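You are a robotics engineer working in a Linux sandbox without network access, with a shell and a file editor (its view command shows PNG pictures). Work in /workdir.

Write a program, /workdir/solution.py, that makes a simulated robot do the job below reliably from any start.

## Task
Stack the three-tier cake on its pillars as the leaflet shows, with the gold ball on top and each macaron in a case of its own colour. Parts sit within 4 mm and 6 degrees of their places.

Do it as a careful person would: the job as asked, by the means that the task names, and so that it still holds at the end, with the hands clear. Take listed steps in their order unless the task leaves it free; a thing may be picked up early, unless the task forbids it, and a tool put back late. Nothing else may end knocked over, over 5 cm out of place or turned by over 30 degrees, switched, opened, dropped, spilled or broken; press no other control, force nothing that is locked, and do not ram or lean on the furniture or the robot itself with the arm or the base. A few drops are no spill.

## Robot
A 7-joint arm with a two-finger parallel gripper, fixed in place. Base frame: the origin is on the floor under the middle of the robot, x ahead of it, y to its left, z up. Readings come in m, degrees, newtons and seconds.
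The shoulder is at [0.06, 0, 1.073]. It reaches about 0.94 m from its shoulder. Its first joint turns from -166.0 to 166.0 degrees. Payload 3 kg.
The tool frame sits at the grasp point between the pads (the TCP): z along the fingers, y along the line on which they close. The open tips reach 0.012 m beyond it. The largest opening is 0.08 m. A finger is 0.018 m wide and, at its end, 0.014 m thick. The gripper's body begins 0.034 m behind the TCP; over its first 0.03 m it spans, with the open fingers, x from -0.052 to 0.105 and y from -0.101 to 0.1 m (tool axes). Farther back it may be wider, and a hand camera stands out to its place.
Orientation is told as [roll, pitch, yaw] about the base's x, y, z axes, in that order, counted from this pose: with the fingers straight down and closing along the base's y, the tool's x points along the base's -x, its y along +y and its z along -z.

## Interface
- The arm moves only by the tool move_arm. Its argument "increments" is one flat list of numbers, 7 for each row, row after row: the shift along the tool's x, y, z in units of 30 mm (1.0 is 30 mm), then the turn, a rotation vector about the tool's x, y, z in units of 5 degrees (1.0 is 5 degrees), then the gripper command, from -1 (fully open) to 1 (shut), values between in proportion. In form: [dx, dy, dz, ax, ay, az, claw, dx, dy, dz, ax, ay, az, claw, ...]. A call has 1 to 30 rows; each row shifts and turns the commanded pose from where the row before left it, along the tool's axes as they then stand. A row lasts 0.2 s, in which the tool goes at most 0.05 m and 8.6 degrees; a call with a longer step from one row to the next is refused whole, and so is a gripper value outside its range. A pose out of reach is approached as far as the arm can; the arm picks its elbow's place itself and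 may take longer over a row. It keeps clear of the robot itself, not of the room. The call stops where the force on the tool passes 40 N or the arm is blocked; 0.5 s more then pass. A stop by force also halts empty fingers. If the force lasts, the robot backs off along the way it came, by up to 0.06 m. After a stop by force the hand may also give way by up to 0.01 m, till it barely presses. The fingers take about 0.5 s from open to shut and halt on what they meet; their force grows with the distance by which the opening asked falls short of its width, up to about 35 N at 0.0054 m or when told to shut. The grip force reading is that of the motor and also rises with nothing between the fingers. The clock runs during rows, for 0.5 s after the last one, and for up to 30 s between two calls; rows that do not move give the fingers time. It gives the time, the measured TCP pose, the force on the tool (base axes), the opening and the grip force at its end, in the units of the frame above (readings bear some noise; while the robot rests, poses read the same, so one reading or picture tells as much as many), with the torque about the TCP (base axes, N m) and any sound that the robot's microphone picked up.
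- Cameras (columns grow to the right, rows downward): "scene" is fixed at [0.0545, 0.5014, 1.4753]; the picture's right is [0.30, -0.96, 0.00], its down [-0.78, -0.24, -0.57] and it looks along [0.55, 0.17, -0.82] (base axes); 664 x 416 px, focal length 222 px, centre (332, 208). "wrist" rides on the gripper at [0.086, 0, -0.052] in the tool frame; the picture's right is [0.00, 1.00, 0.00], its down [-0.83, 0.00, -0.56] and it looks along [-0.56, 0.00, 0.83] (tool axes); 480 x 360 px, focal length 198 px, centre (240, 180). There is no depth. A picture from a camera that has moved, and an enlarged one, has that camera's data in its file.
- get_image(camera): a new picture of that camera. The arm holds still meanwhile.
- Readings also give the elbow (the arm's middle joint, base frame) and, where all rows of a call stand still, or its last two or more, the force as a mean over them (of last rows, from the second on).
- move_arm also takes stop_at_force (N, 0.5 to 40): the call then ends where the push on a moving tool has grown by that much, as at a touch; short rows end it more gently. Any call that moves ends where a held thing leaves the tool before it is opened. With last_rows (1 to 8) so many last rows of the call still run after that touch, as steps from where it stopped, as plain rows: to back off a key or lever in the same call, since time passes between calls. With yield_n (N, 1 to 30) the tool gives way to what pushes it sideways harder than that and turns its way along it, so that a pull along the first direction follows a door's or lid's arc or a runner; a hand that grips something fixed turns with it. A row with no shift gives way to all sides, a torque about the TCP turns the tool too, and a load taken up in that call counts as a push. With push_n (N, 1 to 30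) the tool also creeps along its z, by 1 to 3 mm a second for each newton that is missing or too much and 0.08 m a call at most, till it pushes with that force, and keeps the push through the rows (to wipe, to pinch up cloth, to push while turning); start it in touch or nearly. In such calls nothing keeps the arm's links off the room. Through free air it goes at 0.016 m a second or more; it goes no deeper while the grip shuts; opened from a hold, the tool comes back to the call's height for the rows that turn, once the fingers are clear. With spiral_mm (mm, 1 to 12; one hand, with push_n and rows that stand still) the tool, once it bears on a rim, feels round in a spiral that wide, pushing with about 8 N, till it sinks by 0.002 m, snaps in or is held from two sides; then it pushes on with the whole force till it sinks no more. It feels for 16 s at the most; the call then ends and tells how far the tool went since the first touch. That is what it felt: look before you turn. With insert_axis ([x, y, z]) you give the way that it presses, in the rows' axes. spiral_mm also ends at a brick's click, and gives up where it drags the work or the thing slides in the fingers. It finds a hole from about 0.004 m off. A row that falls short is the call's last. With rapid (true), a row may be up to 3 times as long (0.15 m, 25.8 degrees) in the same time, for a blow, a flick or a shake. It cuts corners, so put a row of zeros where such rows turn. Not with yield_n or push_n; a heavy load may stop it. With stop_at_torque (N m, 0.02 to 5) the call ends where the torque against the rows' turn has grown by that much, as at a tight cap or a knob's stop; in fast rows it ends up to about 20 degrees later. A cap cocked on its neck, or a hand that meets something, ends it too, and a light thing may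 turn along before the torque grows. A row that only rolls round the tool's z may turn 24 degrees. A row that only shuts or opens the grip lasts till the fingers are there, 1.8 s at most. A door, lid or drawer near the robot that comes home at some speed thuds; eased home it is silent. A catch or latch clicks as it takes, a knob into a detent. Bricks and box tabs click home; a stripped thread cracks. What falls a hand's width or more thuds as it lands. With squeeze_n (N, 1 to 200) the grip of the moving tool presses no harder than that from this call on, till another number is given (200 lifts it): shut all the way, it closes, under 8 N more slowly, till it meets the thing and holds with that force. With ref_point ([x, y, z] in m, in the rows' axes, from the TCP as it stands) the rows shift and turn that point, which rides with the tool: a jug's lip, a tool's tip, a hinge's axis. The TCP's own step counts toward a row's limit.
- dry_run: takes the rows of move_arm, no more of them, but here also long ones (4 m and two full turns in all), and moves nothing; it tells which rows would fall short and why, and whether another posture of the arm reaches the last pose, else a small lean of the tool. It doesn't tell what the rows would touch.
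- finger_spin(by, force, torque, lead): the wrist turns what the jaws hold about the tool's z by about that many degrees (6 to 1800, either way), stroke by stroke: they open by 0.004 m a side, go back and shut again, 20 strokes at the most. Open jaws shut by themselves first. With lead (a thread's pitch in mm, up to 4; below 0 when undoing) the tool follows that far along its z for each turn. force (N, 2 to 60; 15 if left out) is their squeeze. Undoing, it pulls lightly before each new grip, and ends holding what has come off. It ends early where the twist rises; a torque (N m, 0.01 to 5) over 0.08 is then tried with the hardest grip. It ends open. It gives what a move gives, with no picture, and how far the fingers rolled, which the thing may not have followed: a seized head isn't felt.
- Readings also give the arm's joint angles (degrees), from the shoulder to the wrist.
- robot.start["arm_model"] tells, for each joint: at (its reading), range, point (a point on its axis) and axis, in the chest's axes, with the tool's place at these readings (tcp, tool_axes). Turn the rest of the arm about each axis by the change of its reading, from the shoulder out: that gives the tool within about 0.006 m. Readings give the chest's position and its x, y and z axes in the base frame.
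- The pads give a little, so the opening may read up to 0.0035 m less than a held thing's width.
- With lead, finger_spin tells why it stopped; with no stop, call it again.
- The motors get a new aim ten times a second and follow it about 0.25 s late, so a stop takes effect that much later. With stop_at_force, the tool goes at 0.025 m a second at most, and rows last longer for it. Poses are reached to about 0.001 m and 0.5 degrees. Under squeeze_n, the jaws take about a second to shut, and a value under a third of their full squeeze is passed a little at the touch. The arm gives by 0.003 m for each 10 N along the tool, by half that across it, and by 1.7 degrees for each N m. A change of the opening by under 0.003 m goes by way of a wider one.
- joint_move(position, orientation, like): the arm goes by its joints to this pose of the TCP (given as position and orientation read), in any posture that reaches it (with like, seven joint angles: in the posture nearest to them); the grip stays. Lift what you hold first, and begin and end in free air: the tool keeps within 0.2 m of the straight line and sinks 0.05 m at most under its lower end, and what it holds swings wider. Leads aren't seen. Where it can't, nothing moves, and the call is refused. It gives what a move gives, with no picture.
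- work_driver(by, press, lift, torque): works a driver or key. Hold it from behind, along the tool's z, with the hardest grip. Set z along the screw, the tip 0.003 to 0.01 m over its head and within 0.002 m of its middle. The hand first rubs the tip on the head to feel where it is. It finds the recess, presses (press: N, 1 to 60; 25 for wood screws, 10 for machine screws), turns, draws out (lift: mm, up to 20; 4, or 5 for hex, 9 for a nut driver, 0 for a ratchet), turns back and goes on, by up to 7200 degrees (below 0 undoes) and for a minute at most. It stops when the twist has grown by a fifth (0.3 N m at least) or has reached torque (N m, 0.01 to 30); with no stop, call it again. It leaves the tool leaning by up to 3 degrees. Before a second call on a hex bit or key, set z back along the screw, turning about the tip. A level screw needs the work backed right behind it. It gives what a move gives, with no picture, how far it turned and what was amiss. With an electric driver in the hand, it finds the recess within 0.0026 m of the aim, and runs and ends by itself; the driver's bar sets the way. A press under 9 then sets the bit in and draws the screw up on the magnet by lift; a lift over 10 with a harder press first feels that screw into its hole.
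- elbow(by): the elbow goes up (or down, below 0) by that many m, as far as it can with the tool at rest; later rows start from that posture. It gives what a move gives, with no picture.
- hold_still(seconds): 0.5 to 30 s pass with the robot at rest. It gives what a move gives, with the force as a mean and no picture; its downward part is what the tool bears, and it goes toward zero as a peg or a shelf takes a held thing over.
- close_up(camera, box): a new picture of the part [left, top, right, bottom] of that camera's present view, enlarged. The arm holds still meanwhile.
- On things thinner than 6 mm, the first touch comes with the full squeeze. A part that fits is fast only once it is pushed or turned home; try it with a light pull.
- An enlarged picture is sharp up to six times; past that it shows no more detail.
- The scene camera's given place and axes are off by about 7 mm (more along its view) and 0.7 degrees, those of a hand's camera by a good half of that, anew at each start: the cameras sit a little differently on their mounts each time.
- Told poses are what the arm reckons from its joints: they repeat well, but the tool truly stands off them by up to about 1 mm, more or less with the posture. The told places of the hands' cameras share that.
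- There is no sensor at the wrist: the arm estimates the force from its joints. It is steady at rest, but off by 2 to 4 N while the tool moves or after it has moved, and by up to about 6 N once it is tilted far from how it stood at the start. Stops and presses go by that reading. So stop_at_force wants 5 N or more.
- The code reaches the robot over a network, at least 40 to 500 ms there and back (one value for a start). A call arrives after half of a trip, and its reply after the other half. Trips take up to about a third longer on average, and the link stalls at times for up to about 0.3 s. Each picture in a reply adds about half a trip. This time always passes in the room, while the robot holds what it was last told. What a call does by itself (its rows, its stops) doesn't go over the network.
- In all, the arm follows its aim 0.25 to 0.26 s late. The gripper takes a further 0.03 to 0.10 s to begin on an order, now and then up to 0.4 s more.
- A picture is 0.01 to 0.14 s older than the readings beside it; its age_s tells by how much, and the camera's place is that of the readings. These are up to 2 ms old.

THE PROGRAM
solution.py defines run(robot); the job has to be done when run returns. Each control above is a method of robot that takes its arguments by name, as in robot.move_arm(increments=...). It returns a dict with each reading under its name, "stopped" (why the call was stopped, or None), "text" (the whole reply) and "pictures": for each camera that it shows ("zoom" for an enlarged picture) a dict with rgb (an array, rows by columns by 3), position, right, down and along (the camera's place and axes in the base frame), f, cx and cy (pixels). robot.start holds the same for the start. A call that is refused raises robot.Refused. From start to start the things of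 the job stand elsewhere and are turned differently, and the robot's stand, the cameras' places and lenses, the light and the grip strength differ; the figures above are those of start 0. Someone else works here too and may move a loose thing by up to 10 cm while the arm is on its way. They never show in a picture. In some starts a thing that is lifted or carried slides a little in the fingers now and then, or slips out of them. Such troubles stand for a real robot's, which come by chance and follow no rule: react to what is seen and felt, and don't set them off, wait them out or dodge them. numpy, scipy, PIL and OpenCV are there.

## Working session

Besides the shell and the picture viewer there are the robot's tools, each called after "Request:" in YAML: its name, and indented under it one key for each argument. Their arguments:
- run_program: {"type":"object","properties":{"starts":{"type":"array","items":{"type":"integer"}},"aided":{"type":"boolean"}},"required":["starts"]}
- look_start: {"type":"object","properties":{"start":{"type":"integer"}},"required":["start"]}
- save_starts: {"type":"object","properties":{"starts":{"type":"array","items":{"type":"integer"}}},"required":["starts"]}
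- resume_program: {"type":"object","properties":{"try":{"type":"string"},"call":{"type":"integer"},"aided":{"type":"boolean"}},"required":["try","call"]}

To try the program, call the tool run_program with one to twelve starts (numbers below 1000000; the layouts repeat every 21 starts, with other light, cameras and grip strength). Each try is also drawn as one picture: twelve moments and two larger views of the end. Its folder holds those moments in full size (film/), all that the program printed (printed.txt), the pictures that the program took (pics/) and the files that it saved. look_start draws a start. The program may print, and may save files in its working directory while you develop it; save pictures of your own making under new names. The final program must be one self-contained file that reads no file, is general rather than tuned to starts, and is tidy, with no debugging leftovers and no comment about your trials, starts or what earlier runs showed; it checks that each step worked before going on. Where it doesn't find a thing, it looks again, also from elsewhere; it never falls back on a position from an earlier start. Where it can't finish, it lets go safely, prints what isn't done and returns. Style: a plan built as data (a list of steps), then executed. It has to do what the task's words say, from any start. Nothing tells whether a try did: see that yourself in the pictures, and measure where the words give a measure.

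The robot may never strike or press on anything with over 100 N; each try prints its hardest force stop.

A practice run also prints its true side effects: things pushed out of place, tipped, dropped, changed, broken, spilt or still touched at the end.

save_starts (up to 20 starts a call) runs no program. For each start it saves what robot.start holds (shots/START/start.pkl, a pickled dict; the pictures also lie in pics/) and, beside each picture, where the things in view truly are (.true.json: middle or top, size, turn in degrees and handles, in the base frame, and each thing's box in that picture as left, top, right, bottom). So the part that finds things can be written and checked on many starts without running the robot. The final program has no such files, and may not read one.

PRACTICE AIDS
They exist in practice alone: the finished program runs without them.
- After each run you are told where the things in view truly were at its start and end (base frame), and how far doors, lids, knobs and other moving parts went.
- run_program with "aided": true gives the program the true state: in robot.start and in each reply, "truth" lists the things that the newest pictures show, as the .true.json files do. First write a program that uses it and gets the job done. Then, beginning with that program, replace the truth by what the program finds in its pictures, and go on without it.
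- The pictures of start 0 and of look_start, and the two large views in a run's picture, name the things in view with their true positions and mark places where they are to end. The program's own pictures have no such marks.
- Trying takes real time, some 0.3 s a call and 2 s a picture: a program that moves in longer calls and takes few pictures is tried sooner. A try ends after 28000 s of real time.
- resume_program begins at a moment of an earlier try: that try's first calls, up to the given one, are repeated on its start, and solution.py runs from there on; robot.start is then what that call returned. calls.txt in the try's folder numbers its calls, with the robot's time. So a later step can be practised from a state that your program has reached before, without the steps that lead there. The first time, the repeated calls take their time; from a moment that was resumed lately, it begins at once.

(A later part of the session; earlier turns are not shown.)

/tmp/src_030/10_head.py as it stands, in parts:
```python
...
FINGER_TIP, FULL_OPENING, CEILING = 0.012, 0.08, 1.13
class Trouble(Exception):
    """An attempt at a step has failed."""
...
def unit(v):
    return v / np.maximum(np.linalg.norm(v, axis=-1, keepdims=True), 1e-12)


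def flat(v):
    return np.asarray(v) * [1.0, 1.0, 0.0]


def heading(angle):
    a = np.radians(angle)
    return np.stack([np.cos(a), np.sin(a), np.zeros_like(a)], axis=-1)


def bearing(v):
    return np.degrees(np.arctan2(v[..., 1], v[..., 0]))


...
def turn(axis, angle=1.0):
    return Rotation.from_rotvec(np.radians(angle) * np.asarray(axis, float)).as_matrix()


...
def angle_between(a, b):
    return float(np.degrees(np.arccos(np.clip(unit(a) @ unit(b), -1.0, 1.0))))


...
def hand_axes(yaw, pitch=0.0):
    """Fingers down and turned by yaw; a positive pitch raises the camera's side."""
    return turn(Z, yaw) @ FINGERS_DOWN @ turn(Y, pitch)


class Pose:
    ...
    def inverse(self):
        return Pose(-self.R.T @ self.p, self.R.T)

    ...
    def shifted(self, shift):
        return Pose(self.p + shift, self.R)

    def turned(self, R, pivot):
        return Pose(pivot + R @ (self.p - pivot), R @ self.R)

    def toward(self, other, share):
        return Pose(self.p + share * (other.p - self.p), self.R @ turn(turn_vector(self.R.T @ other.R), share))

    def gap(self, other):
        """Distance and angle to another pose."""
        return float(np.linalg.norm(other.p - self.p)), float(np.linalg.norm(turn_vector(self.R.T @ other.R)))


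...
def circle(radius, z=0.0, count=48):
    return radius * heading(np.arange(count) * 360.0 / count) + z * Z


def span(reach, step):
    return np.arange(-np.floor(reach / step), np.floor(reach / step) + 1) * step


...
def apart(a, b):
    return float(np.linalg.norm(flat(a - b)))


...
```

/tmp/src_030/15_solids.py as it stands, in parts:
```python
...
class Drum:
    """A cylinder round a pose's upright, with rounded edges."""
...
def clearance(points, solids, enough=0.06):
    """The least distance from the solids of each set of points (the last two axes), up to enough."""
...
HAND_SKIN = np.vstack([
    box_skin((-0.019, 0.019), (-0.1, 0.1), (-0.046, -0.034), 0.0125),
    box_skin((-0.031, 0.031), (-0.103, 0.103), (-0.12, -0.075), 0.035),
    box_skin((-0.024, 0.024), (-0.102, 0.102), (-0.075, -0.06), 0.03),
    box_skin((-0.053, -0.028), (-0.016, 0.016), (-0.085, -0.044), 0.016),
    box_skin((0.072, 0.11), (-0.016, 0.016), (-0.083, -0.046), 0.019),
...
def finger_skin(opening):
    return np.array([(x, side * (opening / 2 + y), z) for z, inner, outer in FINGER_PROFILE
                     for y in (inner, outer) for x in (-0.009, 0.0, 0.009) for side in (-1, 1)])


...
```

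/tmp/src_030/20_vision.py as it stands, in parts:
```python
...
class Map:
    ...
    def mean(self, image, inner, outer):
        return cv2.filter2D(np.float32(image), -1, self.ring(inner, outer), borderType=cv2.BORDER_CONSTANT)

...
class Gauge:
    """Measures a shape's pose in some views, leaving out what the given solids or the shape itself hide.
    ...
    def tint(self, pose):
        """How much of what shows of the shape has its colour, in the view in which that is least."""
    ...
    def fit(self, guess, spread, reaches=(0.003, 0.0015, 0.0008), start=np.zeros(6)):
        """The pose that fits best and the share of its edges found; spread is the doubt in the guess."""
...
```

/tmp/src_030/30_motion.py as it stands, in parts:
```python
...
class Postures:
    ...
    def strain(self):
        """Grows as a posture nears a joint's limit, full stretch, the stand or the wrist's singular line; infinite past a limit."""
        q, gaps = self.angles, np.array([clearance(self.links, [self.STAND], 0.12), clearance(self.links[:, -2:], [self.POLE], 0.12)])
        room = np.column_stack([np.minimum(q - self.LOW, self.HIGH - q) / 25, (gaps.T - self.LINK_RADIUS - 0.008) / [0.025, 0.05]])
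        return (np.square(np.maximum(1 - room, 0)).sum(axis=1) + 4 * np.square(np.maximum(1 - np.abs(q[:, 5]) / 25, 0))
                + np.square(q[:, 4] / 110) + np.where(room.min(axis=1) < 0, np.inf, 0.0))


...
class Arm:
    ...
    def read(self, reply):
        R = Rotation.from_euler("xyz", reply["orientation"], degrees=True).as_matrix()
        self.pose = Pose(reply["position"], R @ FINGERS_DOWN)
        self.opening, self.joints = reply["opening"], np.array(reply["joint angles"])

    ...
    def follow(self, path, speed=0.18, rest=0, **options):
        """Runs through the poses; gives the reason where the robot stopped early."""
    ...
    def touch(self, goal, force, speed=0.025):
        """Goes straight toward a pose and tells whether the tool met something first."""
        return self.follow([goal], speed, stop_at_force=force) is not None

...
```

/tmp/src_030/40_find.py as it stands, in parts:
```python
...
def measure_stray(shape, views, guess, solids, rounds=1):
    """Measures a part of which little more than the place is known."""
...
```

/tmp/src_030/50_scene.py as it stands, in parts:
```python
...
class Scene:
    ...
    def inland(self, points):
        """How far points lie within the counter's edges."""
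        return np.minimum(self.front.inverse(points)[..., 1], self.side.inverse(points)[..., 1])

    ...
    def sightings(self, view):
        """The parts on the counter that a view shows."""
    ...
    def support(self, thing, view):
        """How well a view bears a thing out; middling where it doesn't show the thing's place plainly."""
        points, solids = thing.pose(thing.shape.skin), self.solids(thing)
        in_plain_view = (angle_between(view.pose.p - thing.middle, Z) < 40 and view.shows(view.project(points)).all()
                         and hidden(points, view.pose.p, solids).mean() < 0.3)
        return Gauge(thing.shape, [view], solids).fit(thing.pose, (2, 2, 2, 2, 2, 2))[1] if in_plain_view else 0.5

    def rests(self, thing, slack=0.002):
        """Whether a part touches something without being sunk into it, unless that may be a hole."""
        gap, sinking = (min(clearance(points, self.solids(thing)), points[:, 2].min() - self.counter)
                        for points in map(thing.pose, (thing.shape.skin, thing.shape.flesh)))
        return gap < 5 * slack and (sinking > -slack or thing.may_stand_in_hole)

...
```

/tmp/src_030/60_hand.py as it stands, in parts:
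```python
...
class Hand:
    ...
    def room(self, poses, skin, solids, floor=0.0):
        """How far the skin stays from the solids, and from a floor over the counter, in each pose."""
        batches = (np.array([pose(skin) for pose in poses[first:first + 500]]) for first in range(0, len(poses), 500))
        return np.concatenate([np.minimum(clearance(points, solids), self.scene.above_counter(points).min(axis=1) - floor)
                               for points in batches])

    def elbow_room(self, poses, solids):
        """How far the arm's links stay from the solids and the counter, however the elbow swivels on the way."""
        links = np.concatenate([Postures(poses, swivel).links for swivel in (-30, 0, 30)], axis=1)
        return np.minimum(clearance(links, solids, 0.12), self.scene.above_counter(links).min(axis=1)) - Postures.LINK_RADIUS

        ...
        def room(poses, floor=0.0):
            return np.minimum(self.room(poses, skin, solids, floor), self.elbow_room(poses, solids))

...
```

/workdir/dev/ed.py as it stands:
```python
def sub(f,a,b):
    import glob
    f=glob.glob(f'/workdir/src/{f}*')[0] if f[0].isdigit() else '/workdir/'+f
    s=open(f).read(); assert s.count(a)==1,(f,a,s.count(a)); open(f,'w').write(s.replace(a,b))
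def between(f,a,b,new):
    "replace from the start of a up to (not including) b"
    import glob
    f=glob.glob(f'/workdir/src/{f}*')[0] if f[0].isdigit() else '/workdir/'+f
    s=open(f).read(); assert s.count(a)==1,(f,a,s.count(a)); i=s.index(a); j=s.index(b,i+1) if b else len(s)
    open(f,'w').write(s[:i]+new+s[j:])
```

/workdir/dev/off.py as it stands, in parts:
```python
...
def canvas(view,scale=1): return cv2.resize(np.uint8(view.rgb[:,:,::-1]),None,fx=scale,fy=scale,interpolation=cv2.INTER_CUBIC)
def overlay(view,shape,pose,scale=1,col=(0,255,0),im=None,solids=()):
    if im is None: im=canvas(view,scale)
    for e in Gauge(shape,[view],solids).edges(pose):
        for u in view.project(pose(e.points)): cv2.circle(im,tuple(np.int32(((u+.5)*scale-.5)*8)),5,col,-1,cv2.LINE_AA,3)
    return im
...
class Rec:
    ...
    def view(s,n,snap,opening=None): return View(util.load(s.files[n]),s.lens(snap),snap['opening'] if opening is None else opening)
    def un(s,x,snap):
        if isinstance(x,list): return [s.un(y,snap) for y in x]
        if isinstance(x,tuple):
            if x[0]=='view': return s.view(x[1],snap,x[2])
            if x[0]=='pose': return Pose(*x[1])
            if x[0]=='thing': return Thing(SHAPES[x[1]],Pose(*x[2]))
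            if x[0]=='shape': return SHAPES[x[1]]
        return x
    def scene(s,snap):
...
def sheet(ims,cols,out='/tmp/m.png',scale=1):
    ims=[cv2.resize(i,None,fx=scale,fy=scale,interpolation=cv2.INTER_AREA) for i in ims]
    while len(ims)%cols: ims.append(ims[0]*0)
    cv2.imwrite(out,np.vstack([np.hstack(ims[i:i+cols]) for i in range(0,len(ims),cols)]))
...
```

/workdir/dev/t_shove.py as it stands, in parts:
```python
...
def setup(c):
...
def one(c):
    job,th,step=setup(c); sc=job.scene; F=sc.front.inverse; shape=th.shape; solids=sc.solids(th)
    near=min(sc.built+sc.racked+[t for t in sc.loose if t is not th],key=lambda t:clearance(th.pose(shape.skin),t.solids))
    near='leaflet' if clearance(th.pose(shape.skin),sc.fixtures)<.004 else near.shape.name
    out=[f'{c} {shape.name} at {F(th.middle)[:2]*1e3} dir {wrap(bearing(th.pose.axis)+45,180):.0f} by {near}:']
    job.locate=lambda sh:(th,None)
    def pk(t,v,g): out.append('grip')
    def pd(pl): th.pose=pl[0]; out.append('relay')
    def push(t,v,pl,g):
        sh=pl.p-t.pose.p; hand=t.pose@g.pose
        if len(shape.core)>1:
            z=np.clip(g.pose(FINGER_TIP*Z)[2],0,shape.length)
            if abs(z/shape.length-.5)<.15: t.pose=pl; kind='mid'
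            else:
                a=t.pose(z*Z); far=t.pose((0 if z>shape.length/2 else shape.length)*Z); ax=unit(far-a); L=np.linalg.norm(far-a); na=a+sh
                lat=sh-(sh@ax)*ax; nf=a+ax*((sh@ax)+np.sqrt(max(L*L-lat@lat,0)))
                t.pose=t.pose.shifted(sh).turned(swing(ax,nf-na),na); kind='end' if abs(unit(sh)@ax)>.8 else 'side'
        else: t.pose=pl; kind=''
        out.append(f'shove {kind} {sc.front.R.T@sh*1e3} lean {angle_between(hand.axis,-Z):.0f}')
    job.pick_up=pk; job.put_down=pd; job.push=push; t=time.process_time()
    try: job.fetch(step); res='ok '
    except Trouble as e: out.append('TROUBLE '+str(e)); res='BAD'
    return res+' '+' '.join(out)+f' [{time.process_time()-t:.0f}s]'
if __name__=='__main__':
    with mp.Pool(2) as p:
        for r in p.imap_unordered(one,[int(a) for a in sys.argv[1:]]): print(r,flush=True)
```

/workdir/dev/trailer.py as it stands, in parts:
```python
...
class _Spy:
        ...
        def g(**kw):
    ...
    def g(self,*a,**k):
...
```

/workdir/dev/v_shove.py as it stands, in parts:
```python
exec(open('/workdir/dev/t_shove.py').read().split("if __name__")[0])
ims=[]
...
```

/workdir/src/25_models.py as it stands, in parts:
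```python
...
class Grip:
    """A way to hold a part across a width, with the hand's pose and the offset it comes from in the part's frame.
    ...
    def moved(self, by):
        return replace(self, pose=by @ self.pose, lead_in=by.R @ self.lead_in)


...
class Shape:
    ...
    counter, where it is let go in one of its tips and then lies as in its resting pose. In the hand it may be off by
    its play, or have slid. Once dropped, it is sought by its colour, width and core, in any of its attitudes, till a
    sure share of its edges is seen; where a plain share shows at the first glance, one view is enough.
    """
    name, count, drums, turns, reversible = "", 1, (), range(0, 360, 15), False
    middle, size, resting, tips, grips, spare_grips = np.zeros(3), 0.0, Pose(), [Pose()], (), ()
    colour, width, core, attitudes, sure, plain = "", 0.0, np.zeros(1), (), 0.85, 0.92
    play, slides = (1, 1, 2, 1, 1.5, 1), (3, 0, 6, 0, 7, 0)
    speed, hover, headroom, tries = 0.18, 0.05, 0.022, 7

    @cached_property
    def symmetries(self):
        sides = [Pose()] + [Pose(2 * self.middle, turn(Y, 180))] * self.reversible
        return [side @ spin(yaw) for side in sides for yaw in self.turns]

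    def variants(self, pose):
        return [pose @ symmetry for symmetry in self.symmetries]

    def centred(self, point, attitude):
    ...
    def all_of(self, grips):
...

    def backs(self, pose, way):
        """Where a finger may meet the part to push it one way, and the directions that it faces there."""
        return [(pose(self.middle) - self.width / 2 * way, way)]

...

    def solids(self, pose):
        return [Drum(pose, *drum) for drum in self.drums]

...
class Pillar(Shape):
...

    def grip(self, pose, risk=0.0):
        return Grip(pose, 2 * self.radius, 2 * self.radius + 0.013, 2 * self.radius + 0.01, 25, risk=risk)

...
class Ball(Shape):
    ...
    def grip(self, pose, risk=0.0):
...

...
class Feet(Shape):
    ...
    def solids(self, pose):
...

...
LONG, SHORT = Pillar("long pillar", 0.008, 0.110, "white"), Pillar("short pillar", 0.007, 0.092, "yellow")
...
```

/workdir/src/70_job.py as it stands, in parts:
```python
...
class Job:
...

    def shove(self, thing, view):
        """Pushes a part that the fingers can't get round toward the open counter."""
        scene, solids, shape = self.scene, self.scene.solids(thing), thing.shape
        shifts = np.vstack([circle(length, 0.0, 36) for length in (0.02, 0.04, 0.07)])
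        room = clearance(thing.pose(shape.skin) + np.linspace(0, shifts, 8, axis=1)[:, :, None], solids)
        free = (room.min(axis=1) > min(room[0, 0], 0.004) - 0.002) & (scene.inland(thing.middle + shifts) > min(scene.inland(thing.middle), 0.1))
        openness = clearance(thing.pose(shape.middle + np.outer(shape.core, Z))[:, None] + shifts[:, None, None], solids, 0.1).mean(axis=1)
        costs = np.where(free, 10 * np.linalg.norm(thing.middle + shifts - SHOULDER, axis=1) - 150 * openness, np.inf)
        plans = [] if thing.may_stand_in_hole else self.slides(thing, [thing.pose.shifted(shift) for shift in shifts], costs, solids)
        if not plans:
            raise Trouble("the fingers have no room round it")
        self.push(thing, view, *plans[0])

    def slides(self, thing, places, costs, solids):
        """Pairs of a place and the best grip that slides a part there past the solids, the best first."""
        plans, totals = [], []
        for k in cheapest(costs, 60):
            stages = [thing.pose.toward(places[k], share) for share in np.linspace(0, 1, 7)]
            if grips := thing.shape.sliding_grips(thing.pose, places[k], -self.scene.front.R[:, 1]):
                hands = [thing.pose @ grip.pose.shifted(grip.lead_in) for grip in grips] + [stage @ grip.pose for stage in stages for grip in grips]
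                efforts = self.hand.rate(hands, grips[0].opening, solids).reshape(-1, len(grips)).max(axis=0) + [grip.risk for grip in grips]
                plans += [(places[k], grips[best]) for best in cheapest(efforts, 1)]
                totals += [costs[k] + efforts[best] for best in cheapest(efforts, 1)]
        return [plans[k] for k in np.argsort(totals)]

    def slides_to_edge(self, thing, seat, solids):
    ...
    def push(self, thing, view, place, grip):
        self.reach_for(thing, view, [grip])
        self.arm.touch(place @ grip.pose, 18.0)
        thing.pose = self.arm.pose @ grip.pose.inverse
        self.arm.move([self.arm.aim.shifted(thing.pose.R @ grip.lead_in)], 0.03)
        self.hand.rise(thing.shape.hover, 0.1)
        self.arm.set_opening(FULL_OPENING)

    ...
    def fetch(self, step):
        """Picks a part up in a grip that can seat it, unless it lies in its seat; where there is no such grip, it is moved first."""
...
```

```bash
cd /workdir; sed -n 1,95p src/40_find.py; cat > /tmp/t.py <<'E'
exec(open('/workdir/dev/off.py').read())
np.set_printoptions(precision=1,suppress=True)
R=Rec('runs/032_start1'); ims=[]
for it in R.items:
    if it['name']=='examine' and it['after']['n'] in (94,328):
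        sn=it['before']; sc=R.scene(sn); th=R.un(it['args'][0],sn); n=it['after']['pic']; V=[R.view(k,sn) for k in (n-1,n)]
        mine=min(sc.loose,key=lambda t:apart(t.middle,th.middle)); solids=sc.solids(mine)
        pose,sup=measure_stray(SHORT,V,th.pose,solids,3); mine.pose=pose
        print(sup,sc.front.inverse(pose(SHORT.middle))*1e3,pose.lean,'low',(pose(SHORT.skin)[:,2].min()-sc.counter)*1e3,sc.rests(mine),Gauge(SHORT,V,solids).tint(pose),[sc.front.inverse(v.pose.p)*1e3 for v in V])
        ims+=[overlay(v,SHORT,pose) for v in V]
ims+=[canvas(R.view(k,sn)) for k in (22,23,24,25)]
sheet(ims,4,scale=.8)
E
OMP_NUM_THREADS=1 python3 /tmp/t.py
```

```text
# ----------------------------------------------------------------------------------------- finders

def chart_below(view, height, step=0.002):
    """A map of what a view shows steeply enough."""
    drop = view.pose.p[2] - height
    return Map(flat(view.pose.p) + height * Z, min(1.2 * drop + 0.03, 0.55), step)


def spot_cake(view, counter):
    """Where a large blue disc stands on gold, roughly."""
    chart = Map(flat(SHOULDER) + (counter + 0.05) * Z, 1.0, 0.005)
    blue, shown = chart.draw(view, "blue")
    gold = chart.draw(view, "gold")[0] * shown
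    score = np.minimum(chart.mean(blue * shown > 0.5, 0, 0.08), 1.5 * chart.mean(gold > 0.5, 0.095, 0.16))
    return [flat(p) + counter * Z for p, _ in chart.peaks([score], 0.22, 0.3, 1)]


def spot_sockets(tier, view, chart, least=0.45):
    """Poses at which a tier's four dark sockets show on a map at the height of its top."""
    light, shown = chart.draw(view, "light")
    inner, outer = tier.ring
    darkness = np.tanh(2 * (chart.mean(light, inner, outer + 0.002) - chart.mean(light, 0, inner - 0.003))) * shown
    darkness = cv2.GaussianBlur(np.sqrt(np.maximum(darkness, 0)), (0, 0), 0.0012 / chart.step)
    yaws = range(0, 90, 3)
    scores = [np.prod([slid_image(darkness, turn(Z, yaw) @ socket / chart.step) for socket in tier.sockets], axis=0) ** 0.5
              for yaw in yaws]
    return [upright(p - tier.height * Z, yaws[k]) for p, k in chart.peaks(scores, least, 0.08, 2)]


def spot_discs(view, colour, height, radius, cake):
    """Where patches of a colour and size lie off the cake board."""
    chart = chart_below(view, height)
    tint = np.prod(chart.draw(view, colour), axis=0) * (np.linalg.norm(flat(chart.points - cake.p), axis=2) > BOTTOM.BOARD + 0.004)
    score = chart.mean(tint, 0, radius) - 2.4 * chart.mean(tint, 1.7 * radius + 0.01, 1.7 * radius + 0.018)
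    return [p for p, _ in chart.peaks([score], 0.3, 2.6 * radius, 16)]


def spot_slate(view, counter):
    """Points of the counter that something flat and dark covers."""
    chart = chart_below(view, counter, 0.01)
    light, shown = chart.draw(view, "light")
    return chart.points[chart.mean((light < -0.4) * shown * (chart.draw(view, "blue")[0] < 0.3), 0, 0.025) > 0.8]


def spot_rack(view, counter):
    chart = chart_below(view, counter + 0.025, 0.004)
    wood = np.prod(chart.draw(view, "wood"), axis=0)
    length, width, _ = np.subtract(RACK.HIGH, RACK.LOW)
    yaws = range(0, 180, 4)
    scores = [2.2 * chart.bar(wood, yaw, length, width) - 2.0 * chart.bar(wood, yaw, length + 0.04, width + 0.04) for yaw in yaws]
    return [upright(flat(p) + counter * Z, yaws[k]) for p, k in chart.peaks(scores, 0.25, 0.15, 2)]


def evidence_of(shape, view, height, known):
    """A picture of how much each pixel looks like the middle of a part; what the known bodies cover counts as unseen."""
    width = shape.width * view.f / (view.pose.p[2] - height)
    tint = cv2.GaussianBlur(view.channel(shape.colour), (0, 0), width / 5)
    evidence = tint * np.max([view.standing_out(scale * width, len(shape.core) > 1) for scale in (1.0, 1.6)], axis=0)
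    for body in known:
        outline = cv2.convexHull(np.int32(np.clip(view.project(body), -3000, 3000)))
        cv2.polylines(cv2.fillConvexPoly(evidence, outline, UNSEEN), [outline], True, UNSEEN, 4)
    return np.where(view.channel("free") > 0, evidence, np.float32(UNSEEN))


def spot_strays(shape, views, centre, known, solids, most=5):
    """Poses near a point of the counter at which a part stands out in all views, and rests on the counter or the solids."""
    pictures = [evidence_of(shape, view, centre[2] + 0.03, known) for view in views]

    def evidence(points):
        grids = (np.float32(view.project(points)).reshape(len(points), -1, 2) for view in views)
        seen = [cv2.remap(picture, grid, None, cv2.INTER_LINEAR, borderValue=UNSEEN) for picture, grid in zip(pictures, grids)]
        return (np.prod(np.add(seen, 0.1), axis=0) ** (1 / len(views))).reshape(points.shape[:-1])

    def gaps(points):
        return np.minimum(clearance(points[..., None, :], solids), points[..., 2] - centre[2]) - shape.width / 2

    def cores(middles, axes):
        return middles[:, None, None] + axes[..., None, :] * shape.core[:, None]

    def likeliest_axes(middles):
        axes = directions(600)[:300 if len(shape.core) > 1 else 1]
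        return axes[np.argsort(-evidence(cores(middles, axes)).mean(axis=2) - (axes[:, 2] == 1), axis=1)[:, :6]]

    cells = centre + np.stack(np.meshgrid(span(0.25, 0.004), span(0.25, 0.004), np.arange(0.008, 0.33, 0.004)), axis=-1)
    cells = cells.reshape(-1, 3)[np.argsort(-np.concatenate([evidence(layer).ravel() for layer in cells]))[:60000]]
    cells = cells[np.abs(gaps(cells) - shape.core[-1] / 2) < shape.core[-1] / 2 + 0.3 * shape.width][:5000]
    if not len(cells):
        return []
    axes = np.vstack([likeliest_axes(cells[first:first + 20]) for first in range(0, len(cells), 20)])
    gap, half = gaps(cores(cells, axes)), len(shape.core) // 2
    rests = (gap[..., :half + 1].min(axis=2) < 0.005) & ((gap[..., half:].min(axis=2) < 0.005) | (axes[..., 2] == 1))
    scores, found = evidence(cores(cells, axes)).mean(axis=2) * rests * (gap.min(axis=2) > -0.3 * shape.width), []
    while len(found) < most and scores.max() > 0.25:
        cell, axis = np.unravel_index(scores.argmax(), scores.shape)
0.9926470588235294 [612.6 116.4   7.8] 88.93220945427507 low 0.22398818163027467 False 1.0 [array([590.7,  59.6, 226.2]), array([577.4,   7.8, 199.3])]
0.9850746268656716 [600.  115.    5.3] 88.52294570225443 low -2.466123898517858 False 1.0 [array([556.4,  52.3, 213.2]), array([517.8,  15.5, 186. ])]
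```

View /tmp/m.png

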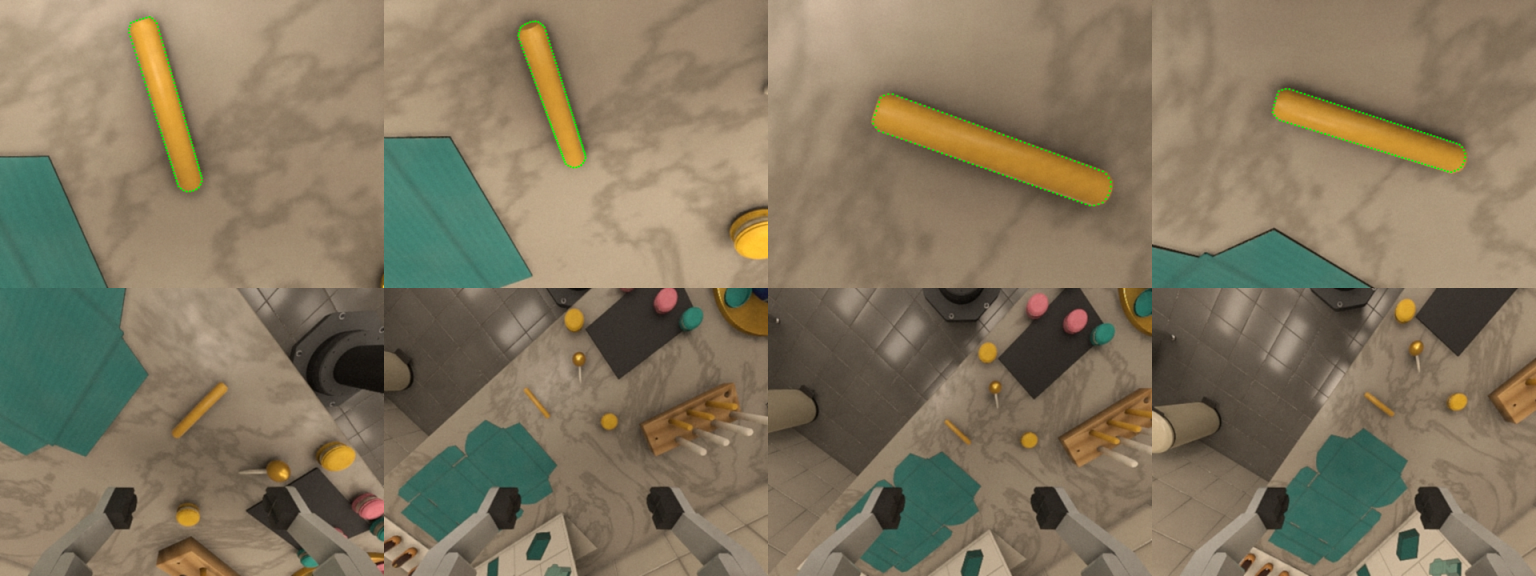

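```bash
cd /workdir; cat > /tmp/t.py <<'E'
exec(open('/workdir/dev/off.py').read())
np.set_printoptions(precision=1,suppress=True)
R=Rec('runs/032_start1')
for it in R.items:
    if it['name'] in('examine','put_down') and it['after']['n'] in (75,94,218,328):
        sn=it['after']; sc=R.scene(sn)
        print(it['name'],sn['n'],[(t.shape.name,sc.front.inverse(t.middle)*1e3) for t in sc.loose if sc.front.inverse(t.middle)[0]>.45])
sn=[i for i in R.items if i['name']=='put_down'][0]['after']; sc=R.scene(sn); v=R.view(22,sn,.08)
for t in sc.loose: print(t.shape.name,round(sc.support(t,v),2))
for k in (22,23,24,25):
    v=R.view(k,sn,.08)
    for t in sc.sightings(v):
        print(k,t.shape.name,sc.front.inverse(t.middle)*1e3,'sup',round(Gauge(t.shape,[v],sc.fixtures).fit(t.pose,(1,1,1,1,1,1))[1],2),'tint',round(Gauge(t.shape,[v],sc.fixtures).tint(t.pose),2))
E
OMP_NUM_THREADS=1 python3 /tmp/t.py; grep -n "def tint" -A12 src/20_vision.py; grep -n "def fit" -A32 src/20_vision.py
```

```text
put_down 75 [('yellow macaron', array([492.2, 264.3,  12. ])), ('gold ball', array([466. ,  97.7,  16. ])), ('short pillar', array([616.3, 115.6,   7. ]))]
examine 94 [('yellow macaron', array([492.8, 266.6,  12. ])), ('gold ball', array([463.2, 100.5,  16. ])), ('yellow macaron', array([610.2, 138.6,  12. ]))]
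examine 218 [('yellow macaron', array([492.7, 264.9,  12. ])), ('gold ball', array([466. ,  99.5,  16. ])), ('short pillar', array([612.7, 116.8,   7. ]))]
examine 328 [('yellow macaron', array([493.4, 266.2,  12. ])), ('gold ball', array([461.5,  98.4,  16. ])), ('yellow macaron', array([586.4, 132.4,  12.7])), ('teal macaron', array([883.1,  76.2,  14.5]))]
middle tier 0.5
top tier 0.5
pink macaron 0.5
teal macaron 0.5
yellow macaron 0.5
teal macaron 0.5
gold ball 0.5
yellow macaron 0.5
pink macaron 0.5
short pillar 0.27
22 yellow macaron [492.8 266.6  11.3] sup 1.0 tint 1.0
22 yellow macaron [424.1  30.3   9.6] sup 0.99 tint 1.0
22 gold ball [463.2 100.5  13. ] sup 0.96 tint 1.0
22 yellow macaron [628.3  88.   10.7] sup 0.39 tint 0.19
22 yellow macaron [627.9 128.8  11.2] sup 0.41 tint 0.19
23 teal macaron [222.8 184.6  13.1] sup 1.0 tint 1.0
23 yellow macaron [493.1 266.3  10.8] sup 1.0 tint 1.0
23 pink macaron [251.5 120.2  15.3] sup 0.96 tint 1.0
23 yellow macaron [426.4  30.1  11.3] sup 0.92 tint 1.0
23 gold ball [464.6  98.7  12.9] sup 1.0 tint 1.0
23 yellow macaron [598.  137.7  12.4] sup 0.52 tint 0.21
23 yellow macaron [173.4 198.1  11.2] sup 0.5 tint 0.12
23 yellow macaron [467.1 105.8  11.9] sup 0.48 tint 0.75
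23 yellow macaron [623.4  91.   11.8] sup 0.45 tint 0.29
24 pink macaron [252.9 121.1  16.9] sup 1.0 tint 1.0
24 teal macaron [222.5 186.2  12.3] sup 1.0 tint 1.0
24 yellow macaron [426.6  30.8  10.7] sup 1.0 tint 1.0
24 pink macaron [291.9  39.3  14.2] sup 0.99 tint 1.0
24 yellow macaron [493.5 267.7  10.2] sup 0.98 tint 1.0
24 yellow macaron [598.9 137.2  10.9] sup 0.6 tint 0.28
24 gold ball [466.3  99.3  14. ] sup 0.91 tint 1.0
24 yellow macaron [624.1  88.6  12.1] sup 0.47 tint 0.3
24 yellow macaron [160.9 163.8  13.4] sup 0.52 tint 0.64
24 yellow macaron [156.3 236.1  12.9] sup 0.44 tint 0.74
24 yellow macaron [171.4 187.8  11.4] sup 0.41 tint 0.23
24 yellow macaron [472.6 103.2  12.5] sup 0.34 tint 0.75
25 yellow macaron [426.5  31.4  10.8] sup 1.0 tint 1.0
25 yellow macaron [493.7 267.1  10.9] sup 1.0 tint 1.0
25 gold ball [465.9 100.1  13.4] sup 0.98 tint 1.0
25 yellow macaron [610.2 138.6  11.9] sup 0.5 tint 0.69
25 yellow macaron [600.4 103.1  13.1] sup 0.44 tint 0.27
240:    def tint(self, pose):
241-        """How much of what shows of the shape has its colour, in the view in which that is least."""
242-        points, shares = pose(self.shape.flesh), []
243-        for view in self.views:
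244-            pixels = view.project(points)
245-            seen = view.shows(pixels) & ~hidden(points, view.pose.p, self.solids, 0.002)
246-            shares += [np.mean(view.sample(self.shape.colour, pixels)[seen] > 0.3)] if seen.mean() > 0.15 else []
247-        return min(shares, default=0.0)
248-
249-    def placings(self, pose, points, changes):
250-        """Where points of the shape come to lie after each of many changes."""
251-        turns = Rotation.from_rotvec(np.radians(changes[:, 3:] @ self.frame.T)).as_matrix()
252-        pivot = pose(self.pivot)
275:    def fit(self, guess, spread, reaches=(0.003, 0.0015, 0.0008), start=np.zeros(6)):
276-        """The pose that fits best and the share of its edges found; spread is the doubt in the guess."""
277-        spread, change = np.array(spread, float), np.array(start, float)
278-        free = spread > 0
279-
280-        def pose_of(values):
281-            change[free] = values
282-            return self.changed(guess, change)
283-
284-        pose = pose_of(change[free])
285-        for reach in reaches:
286-            traces = [(edge, trace(edge, pose, reach)) for edge in self.edges(pose)]
287-            if sum(len(edge.points) for edge, _ in traces) < 20:
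288-                return pose, 0.0
289-            near = 1e3 * max(0.25 * reach, 0.5 * min(size for _, (_, _, size) in traces))
290-
291-            def residuals(values):
292-                d = misses(pose_of(values), traces) / near
293-                return np.concatenate([0.6 * np.sign(d) * np.sqrt(np.log1p(d * d)), values / spread[free]])
294-
295-            pose = pose_of(least_squares(residuals, change[free], max_nfev=12).x)
296-        met = [(weights > 0.15) & (np.abs(misses(pose, [(edge, (found, 1.0, size))])) < max(1e3 * size, 0.7))
297-               for edge, (found, weights, size) in traces]
298-        return pose, float(np.concatenate(met).mean())
```

```bash
cd /workdir; cp -r src /tmp/src_032; python3 - <<'E'
exec(open('/workdir/dev/ed.py').read())
between('25','''    def backs(self, pose, way):
        """Where a finger''','''    def solids(self, pose):
        return [Drum(pose, *drum)''','''    def shoves(self, pose):
        """Poses to which a finger can push the part."""
        return [pose.shifted(shift) for length in self.SHOVES for shift in circle(length, 0.0, 24)]

    def backs(self, start, place):
        """Where a finger may meet the part to push it to a place."""
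        return [start(self.middle) - self.width / 2 * unit(place.p - start.p)]

    def sliding_grips(self, start, place, outward):
        """The shut fingers behind the part, upright or leaning; for a short way also with their tips pressed on top of it."""
        way, (distance, angle), grips = unit(place(self.middle) - start(self.middle)), start.gap(place), []
        for point, side, pitch in itertools.product(self.backs(start, place), range(0, 360, 90), (0, -12, -24, 15, 30, 45, 60)):
            axes = hand_axes(bearing(way) + side, pitch)
            tips = finger_skin(0.0)[:24] @ axes.T
            centre = flat(tips.mean(axis=0))
            front = centre + ((tips - centre) @ way).max() * way + (tips[:, 2].min() + 0.005) * Z
            grips.append(Grip(Pose(point - front, axes), 0.0, 0.0, 0.0, 0, -0.004 * way))
        if distance < 0.025 and angle < 1:
            top = flat(start(self.middle)) + (start(self.skin)[:, 2].max() + FINGER_TIP - 0.002) * Z
            grips += [Grip(Pose(top - 0.002 * way, hand_axes(bearing(way) + side)), 0.0, 0.0, 0.0, 0, 0.005 * Z, 2.0)
                      for side in range(0, 360, 90)]
        return [grip.moved(start.inverse) for grip in grips
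                if clearance(grip.pose.shifted(grip.lead_in)(finger_skin(0.0)), self.solids(start)) > 0.002]

''')
sub('25','''    speed, hover, headroom, tries = 0.18, 0.05, 0.022, 7
''','''    speed, hover, headroom, tries = 0.18, 0.05, 0.022, 7
    SHOVES = (0.02, 0.04, 0.07)
''')
between('25','''    def backs(self, pose, way):
        """A lying pillar''','''    def grip(self, pose, risk=0.0):
        return Grip(pose, 2 * self.radius''','''    def shoves(self, pose):
        """A lying pillar goes along its axis, rolls across it, or swings round one of its ends."""
        ways = heading(bearing(pose.axis) + np.arange(0, 360, 90))
        return [pose.shifted(length * way) for length in self.SHOVES for way in ways] + [
            pose.turned(turn(Z, angle), pose(end * Z)) for angle in (-35, -18, 18, 35) for end in (0.0, self.length)]

    def backs(self, start, place):
        """At its end the finger may be set off from a wall beside it; to swing it, the finger goes near the end that moves."""
        way, ends = unit(place(self.middle) - start(self.middle)), np.outer([-1, 1], self.middle) + self.middle
        if abs(way @ start.axis) > 0.7:
            return [start(self.middle) - self.length / 2 * way + aside * np.cross(Z, way) for aside in span(0.01, 0.0045)]
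        first, second = np.linalg.norm(place(ends) - start(ends), axis=1)
        return [start((0.5 + 0.3 * (second - first) / (second + first)) * self.length * Z) - (self.radius + 0.002) * way]

''')
between('70','''    def shove(self, thing, view):''','''    def slides(self, thing, places''','''    def shove(self, thing, view):
        """Pushes a part that the fingers can't get round to where the hand has more room."""
        scene, solids, shape = self.scene, self.scene.solids(thing), thing.shape
        places = [] if thing.may_stand_in_hole else shape.shoves(thing.pose)
        least_room, least_inland = min(clearance(thing.pose(shape.skin), solids), 0.004) - 0.002, min(scene.inland(thing.middle), 0.1)
        places = [place for place in places if scene.inland(place(shape.middle)) > least_inland and min(
            clearance(thing.pose.toward(place, share)(shape.skin), solids) for share in np.linspace(0, 1, 8)) > least_room]
        plans = self.slides(thing, places, self.cramps(thing, places, solids), solids)
        if not plans:
            raise Trouble("the fingers have no room round it")
        self.push(thing, view, *plans[0])

    def cramps(self, thing, places, solids):
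        """For a part in each place, how short of room and how strained the arm is in the best of its spare grips."""
        hand, grips, costs = self.hand, thing.shape.all_of(thing.shape.spare_grips), []
        fingers = finger_skin(grips[0].opening)
        rooms = hand.room([thing.pose @ grip.pose for grip in grips], np.vstack([fingers, HAND_SKIN]), [])
        grips = [grip for grip, room in zip(grips, rooms) if room > 0]
        for place in places if grips else []:
            poses = [place @ grip.pose for grip in grips[::len(grips) // 200 + 1]]
            rooms = [hand.room(poses, fingers, solids, -0.01) + 0.01, hand.room(poses, HAND_SKIN, solids), hand.elbow_room(poses, solids)]
            costs.append(np.min(hand.strain(poses) + 300 * np.maximum(0.018 - np.array(rooms), 0).sum(axis=0)))
        return costs

''')
sub('70','''        self.arm.touch(place @ grip.pose, 18.0)
''','''        self.arm.follow([thing.pose @ grip.pose, place @ grip.pose], 0.025, stop_at_force=18.0)
''')
s=open('/workdir/dev/t_shove.py').read()
a=s.index('    def push(t,v,pl,g):'); b=s.index('    job.pick_up=pk')
s=s[:a]+'''    def push(t,v,pl,g):
        sh=pl(shape.middle)-t.middle; hand=t.pose@g.pose; top=(t.pose.R@g.lead_in)[2]>.004; ang=t.pose.gap(pl)[1]
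        kind='top' if top else f'swing{ang:.0f}' if ang>1 else 'end' if len(shape.core)>1 and abs(unit(sh)@t.pose.axis)>.7 else 'side'
        t.pose=t.pose.toward(pl,.5) if top else pl
        out.append(f'{kind}{(sc.front.R.T@sh*1e3)[:2]}L{angle_between(hand.axis,-Z):.0f}')
'''+s[b:]
s=s.replace("try: job.fetch(step); res='ok '","""try:
        try: job.fetch(step)
        except Trouble as e:
            if 'no way' not in str(e): raise
            job.failures=1; job.fetch(step)
        res='ok '""")
open('/workdir/dev/t_shove.py','w').write(s)
E
export OMP_NUM_THREADS=1; time timeout 500 python3 dev/t_shove.py $(seq 0 59) > /tmp/shove.txt; grep -c "^ok" /tmp/shove.txt; grep -E "BAD|\]L" /tmp/shove.txt | cut -c1-250
```

```text
50
BAD 0 long pillar at [334. 245.] dir -6 by rack: TROUBLE the fingers have no room round it [3s]
BAD 12 long pillar at [-198.  398.] dir 26 by leaflet: TROUBLE the fingers have no room round it [2s]
BAD 17 long pillar at [230. 517.] dir 58 by leaflet: TROUBLE the fingers have no room round it [2s]
BAD 6 short pillar at [-226.  377.] dir -9 by leaflet: end[40. -6.]L45 end[ 69. -11.]L12 end[20. -3.]L0 TROUBLE the fingers have no room round it [12s]
ok  26 short pillar at [-106.   88.] dir -58 by bottom tier: end[-37.  60.]L30 end[-21.  34.]L0 grip [7s]
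BAD 35 long pillar at [ 36. 440.] dir 26 by leaflet: TROUBLE the fingers have no room round it [2s]
ok  36 short pillar at [  8. 356.] dir 9 by bottom tier: end[39.  6.]L30 grip [4s]
BAD 39 gold ball at [106. 403.] dir -81 by leaflet: TROUBLE the fingers have no room round it [6s]
BAD 40 long pillar at [149. 458.] dir 66 by leaflet: end[ 8. 18.]L12 end[ 8. 18.]L12 TROUBLE the fingers have no room round it [8s]
ok  41 short pillar at [319. 238.] dir -17 by rack: top[19. -6.]L0 top[ -6. -19.]L0 grip relay grip [6s]
ok  46 short pillar at [-151.  157.] dir 89 by bottom tier: end[ -1. -40.]L30 grip relay grip [6s]
BAD 50 long pillar at [-252.  360.] dir 68 by leaflet: TROUBLE the fingers have no room round it [2s]
BAD 52 long pillar at [-298.  219.] dir 58 by middle tier: TROUBLE the fingers have no room round it [3s]
ok  55 long pillar at [129. 279.] dir -71 by bottom tier: top[-6. 19.]L0 top[-6. 19.]L0 grip relay grip [10s]
ok  57 long pillar at [ 42. 345.] dir -12 by bottom tier: end[ 68. -15.]L15 grip relay grip [6s]
ok  59 gold ball at [273. 212.] dir 1 by rack: top[ -0. -20.]L0 grip relay grip [7s]
BAD 56 short pillar at [-279.  398.] dir 1 by leaflet: end[-40.  -1.]L12 end[20.  0.]L30 end[-20.  -0.]L12 end[20.  0.]L30 end[-20.  -0.]L12 end[20.  0.]L30 end[-20.  -0.]L12 end[20.  0.]L30 end[-20.  -0.]L12 end[20.  0.]L30 end[-20.  -0.]L12 end[20.
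real	1m55.182s
user	3m15.796s
sys	0m7.580s
```

```bash
cd /workdir; grep -E "^ok" /tmp/shove.txt | grep -vE "\]L" | cut -d: -f2 | sed 's/\[.*//' | sort | uniq -c; cat > /tmp/t.py <<'E'
src=open('/workdir/dev/t_shove.py').read().split("def one(c)")[0]; exec(src)
for c in map(int,sys.argv[1:]):
    job,thing,step=setup(c); sc=job.scene; shape=thing.shape; solids=sc.solids(thing); h=job.hand; F=sc.front
    print('case',c,shape.name,F.inverse(thing.middle)*1e3,'room',clearance(thing.pose(shape.skin),solids)*1e3)
    P=shape.shoves(thing.pose); lr=min(clearance(thing.pose(shape.skin),solids),.004)-.002
    P=[p for p in P if min(clearance(thing.pose.toward(p,s)(shape.skin),solids) for s in np.linspace(0,1,8))>lr and (thing.pose.gap(p)[1]>1 or thing.pose.gap(p)[0]<.03)]
    for p,cr in list(zip(P,job.cramps(thing,P,solids)))[:10]:
        G=shape.sliding_grips(thing.pose,p,None); out=[]
        if G:
            H=[thing.pose@g.pose.shifted(g.lead_in) for g in G]; H2=[p@g.pose for g in G]
            m=lambda f:np.minimum(f(H),f(H2))
            fr=m(lambda H:h.room(H,finger_skin(0.),solids,-.001)); hr=m(lambda H:h.room(H,HAND_SKIN,solids)); er=m(lambda H:h.elbow_room(H,solids)); st=np.isfinite(h.strain(H))
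            a=fr>.001; b=a&(hr>.003); out=[len(G),a.sum(),b.sum(),(b&(er>.005)&st).sum(),'best fr',round(fr.max()*1e3,1),'hr',round(hr[a].max()*1e3,1) if a.any() else None, 'top fr,hr',np.round(fr[-4:]*1e3),np.round(hr[-4:]*1e3)]
        print('  ',(F.R.T@(p(shape.middle)-thing.middle)*1e3)[:2],round(thing.pose.gap(p)[1]),'cramp',round(cr,1),*out)
E
OMP_NUM_THREADS=1 python3 /tmp/t.py 0 35 12 39 50 17; cat dev/v_shove.py | head -30
```

```text
     24  grip 
     19  grip relay grip 
case 0 long pillar [334. 245.   8.] room 0.5801039196689297
   [20. -2.] 0 cramp 5.1 134 2 0 0 best fr 3.8 hr -3.3 top fr,hr [-0.  4. -0.  4.] [-4. -3. -3. -3.]
   [ -2. -20.] 0 cramp 3.1 31 2 0 0 best fr 2.2 hr -1.4 top fr,hr [ 2. -2.  2. -2.] [-1. -4. -1. -4.]
   [-13. -30.] 35 cramp 0.1 15 0 0 0 best fr -12.0 hr None top fr,hr [-14. -15. -15. -15.] [ -6.  -7. -11. -15.]
   [ -5. -17.] 18 cramp 1.8 26 0 0 0 best fr -11.6 hr None top fr,hr [-15. -15. -15. -15.] [ -3.  -3. -11. -15.]
   [  1. -17.] 18 cramp 8.2 26 0 0 0 best fr -12.0 hr None top fr,hr [-15. -15. -15. -15.] [ -6.  -6. -11. -15.]
   [  6. -32.] 35 cramp 6.0 15 0 0 0 best fr -12.0 hr None top fr,hr [-15. -15. -15. -15.] [-15.  -4.  -3. -11.]
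case 35 long pillar [ 36. 440.   8.] room 0.9097146762605466
   [-18.  -9.] 0 cramp 8.9 134 4 1 1 best fr 15.0 hr 3.2 top fr,hr [14. 15. 14. 15.] [-35. -37. -35.   3.]
   [  9. -18.] 0 cramp 6.8 31 4 0 0 best fr 15.0 hr 2.3 top fr,hr [15. 13. 15. 13.] [-38. -36.   2. -36.]
   [  5. -33.] 35 cramp 6.1 15 0 0 0 best fr -22.1 hr None top fr,hr [-23. -22. -23. -25.] [-60. -60. -60. -60.]
   [  5. -16.] 18 cramp 13.4 26 0 0 0 best fr -15.1 hr None top fr,hr [-23. -23. -23. -22.] [-59. -60. -60. -60.]
   [ 10. -14.] 18 cramp 1.9 26 10 0 0 best fr 4.0 hr -1.0 top fr,hr [-2.  0.  2.  1.] [-41. -35. -32. -36.]
case 12 long pillar [-198.  398.    8.] room 0.5341692443613655
   [-18.  -9.] 0 cramp 11.8 134 4 0 0 best fr 15.0 hr -8.2 top fr,hr [15. 15. 15. 15.] [-33. -33. -33.  -8.]
   [  9. -18.] 0 cramp 7.9 31 4 0 0 best fr 15.0 hr -8.3 top fr,hr [15. 15. 15. 15.] [-34. -33.  -8. -33.]
   [  5. -33.] 35 cramp 6.5 15 0 0 0 best fr -22.0 hr None top fr,hr [-23. -22. -23. -23.] [-58. -60. -60. -59.]
   [  5. -16.] 18 cramp 12.4 26 0 0 0 best fr -14.9 hr None top fr,hr [-23. -22. -22. -21.] [-60. -59. -60. -59.]
   [-5. 16.] 18 cramp 26.3 26 22 0 0 best fr 4.0 hr -19.2 top fr,hr [4. 4. 4. 4.] [-32. -35. -40. -45.]
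   [ 10. -14.] 18 cramp 5.3 26 15 0 0 best fr 4.0 hr -20.7 top fr,hr [ 2.  4. -2. -5.] [-35. -28. -24. -25.]
case 39 gold ball [106. 403.  16.] room 0.9163147612288383
   [-20.  -0.] 0 cramp 13.8 30 28 4 0 best fr 14.0 hr 11.6 top fr,hr [10. 14. 10. 14.] [-42. -44. -42.   4.]
   [-19.  -5.] 0 cramp 12.5 30 16 5 0 best fr 15.4 hr 15.7 top fr,hr [12. 15. 12. 15.] [-38. -40. -38.   6.]
   [-17. -10.] 0 cramp 10.1 30 6 1 0 best fr 12.6 hr 6.1 top fr,hr [11. 13. 11. 13.] [-36. -37. -36.   6.]
   [-14. -14.] 0 cramp 8.5 30 4 1 0 best fr 10.8 hr 7.2 top fr,hr [10. 11. 10. 11.] [-28. -26. -28.   7.]
   [-10. -17.] 0 cramp 7.4 30 4 0 0 best fr 11.2 hr -3.8 top fr,hr [11. 10. 11. 10.] [-14. -10. -14.  -4.]
   [ -5. -19.] 0 cramp 6.1 30 4 1 0 best fr 13.0 hr 4.5 top fr,hr [13. 10. 13. 10.] [-13. -19.   5. -19.]
   [  0. -20.] 0 cramp 5.1 30 4 1 0 best fr 15.6 hr 5.8 top fr,hr [16. 12. 16. 12.] [-32. -36.   6. -36.]
   [  5. -19.] 0 cramp 4.3 30 4 1 0 best fr 14.0 hr 4.6 top fr,hr [14. 11. 14. 11.] [-40. -37.   5. -37.]
   [ 10. -17.] 0 cramp 3.8 30 4 1 0 best fr 11.9 hr 5.3 top fr,hr [12. 10. 12. 10.] [-38. -37.   5. -37.]
   [ 14. -14.] 0 cramp 3.8 30 4 1 0 best fr 10.7 hr 6.7 top fr,hr [11. 10. 11. 10.] [-26. -28.   7. -28.]
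case 50 long pillar [-252.  360.    8.] room 0.5779030158708648
   [19. -7.] 0 cramp 5.7 31 30 1 0 best fr 15.0 hr 3.8 top fr,hr [15. 15. 15. 15.] [-11.   4. -11. -11.]
   [ 26. -21.] 35 cramp 5.3 15 0 0 0 best fr -7.9 hr None top fr,hr [-12. -10.  -8.  -8.] [-31. -33. -37. -42.]
   [15. -9.] 18 cramp 6.3 26 0 0 0 best fr -4.2 hr None top fr,hr [-9. -7. -5. -4.] [-35. -28. -23. -24.]
   [-15.   9.] 18 cramp 10.9 26 0 0 0 best fr -3.3 hr None top fr,hr [-5. -4. -6. -4.] [  5.  -5. -27. -59.]
   [17. -4.] 18 cramp 4.5 26 0 0 0 best fr -3.2 hr None top fr,hr [ -7. -13. -19. -18.] [-22. -25. -25. -24.]
case 17 long pillar [230. 517.   8.] room 0.40908300176967227
   [11. 17.] 0 cramp 29.9 134 4 0 0 best fr 11.9 hr -19.4 top fr,hr [ 7. 12.  7. 12.] [-58. -19. -58. -56.]
   [ 17. -11.] 0 cramp 20.8 31 4 0 0 best fr 11.3 hr -19.9 top fr,hr [11.  6. 11.  6.] [-59. -59. -20. -59.]
   [ 22. -25.] 35 cramp 17.4 15 9 0 0 best fr 4.0 hr -5.8 top fr,hr [  4.  -3.  -9. -13.] [-54. -60. -59. -60.]
   [ 13. -11.] 18 cramp 22.7 26 17 0 0 best fr 4.0 hr -6.5 top fr,hr [ -0.  -6. -11. -14.] [-57. -60. -60. -60.]
   [-16.   7.] 18 cramp 31.1 26 26 3 0 best fr 4.0 hr 14.9 top fr,hr [4. 4. 4. 4.] [-52. -45. -22. -10.]
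   [16. -7.] 18 cramp 19.5 26 0 0 0 best fr -19.6 hr None top fr,hr [-37. -38. -37. -38.] [-60. -60. -56. -51.]
   [32. -8.] 35 cramp 7.3 15 0 0 0 best fr -29.1 hr None top fr,hr [-34. -36. -35. -34.] [-60. -59. -48. -40.]
exec(open('/workdir/dev/t_shove.py').read().split("if __name__")[0])
ims=[]
for c in map(int,sys.argv[1:]):
    job,th,step=setup(c); sc=job.scene; F=sc.front.inverse; solids=sc.solids(th); m=F(th.middle)
    xs,ys=np.meshgrid(span(.2,.001),-span(.2,.001)); im=np.full(xs.shape+(3,),255,np.uint8)
    for z,col in ((.006,200),(.025,160),(.06,110),(.1,60)):
        P=sc.front(np.stack([xs+m[0],ys+m[1],0*xs+z],-1)); im[clearance(P[...,None,:],solids)<0]=col
    P=sc.front(np.stack([xs+m[0],ys+m[1],0*xs+m[2]],-1)); im[clearance(P[...,None,:],th.solids)<0]=(0,0,255)
    cv2.putText(im,f'{c} r{apart(th.middle,SHOULDER):.2f}',(5,20),0,.6,(255,0,0),2); ims.append(im)
    shape=th.shape; shifts = np.vstack([circle(length, 0.0, 36) for length in (0.02, 0.04, 0.07)])
    room = clearance(th.pose(shape.skin) + np.linspace(0, shifts, 8, axis=1)[:, :, None], solids)
    free = (room.min(axis=1) > min(room[0, 0], 0.004) - 0.002); h=job.hand; n=np.zeros(5,int); best=-1
    for s in shifts[free]:
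        for g in shape.sliding_grips(th.pose,th.pose.shifted(s),None):
            H=[th.pose@g.pose.shifted(g.lead_in)]+[(th.pose@g.pose).shifted(s*k) for k in (0,.5,1)]
            ok=[True,np.isfinite(h.strain(H)).all(),h.room(H,finger_skin(0),solids,-.001).min()>.001,h.room(H,HAND_SKIN,solids).min()>.003,h.elbow_room(H,solids).min()>.005]
            n+=np.cumprod(ok)
    print(c,'free',free.sum(),n)
sheet(ims,4)
```

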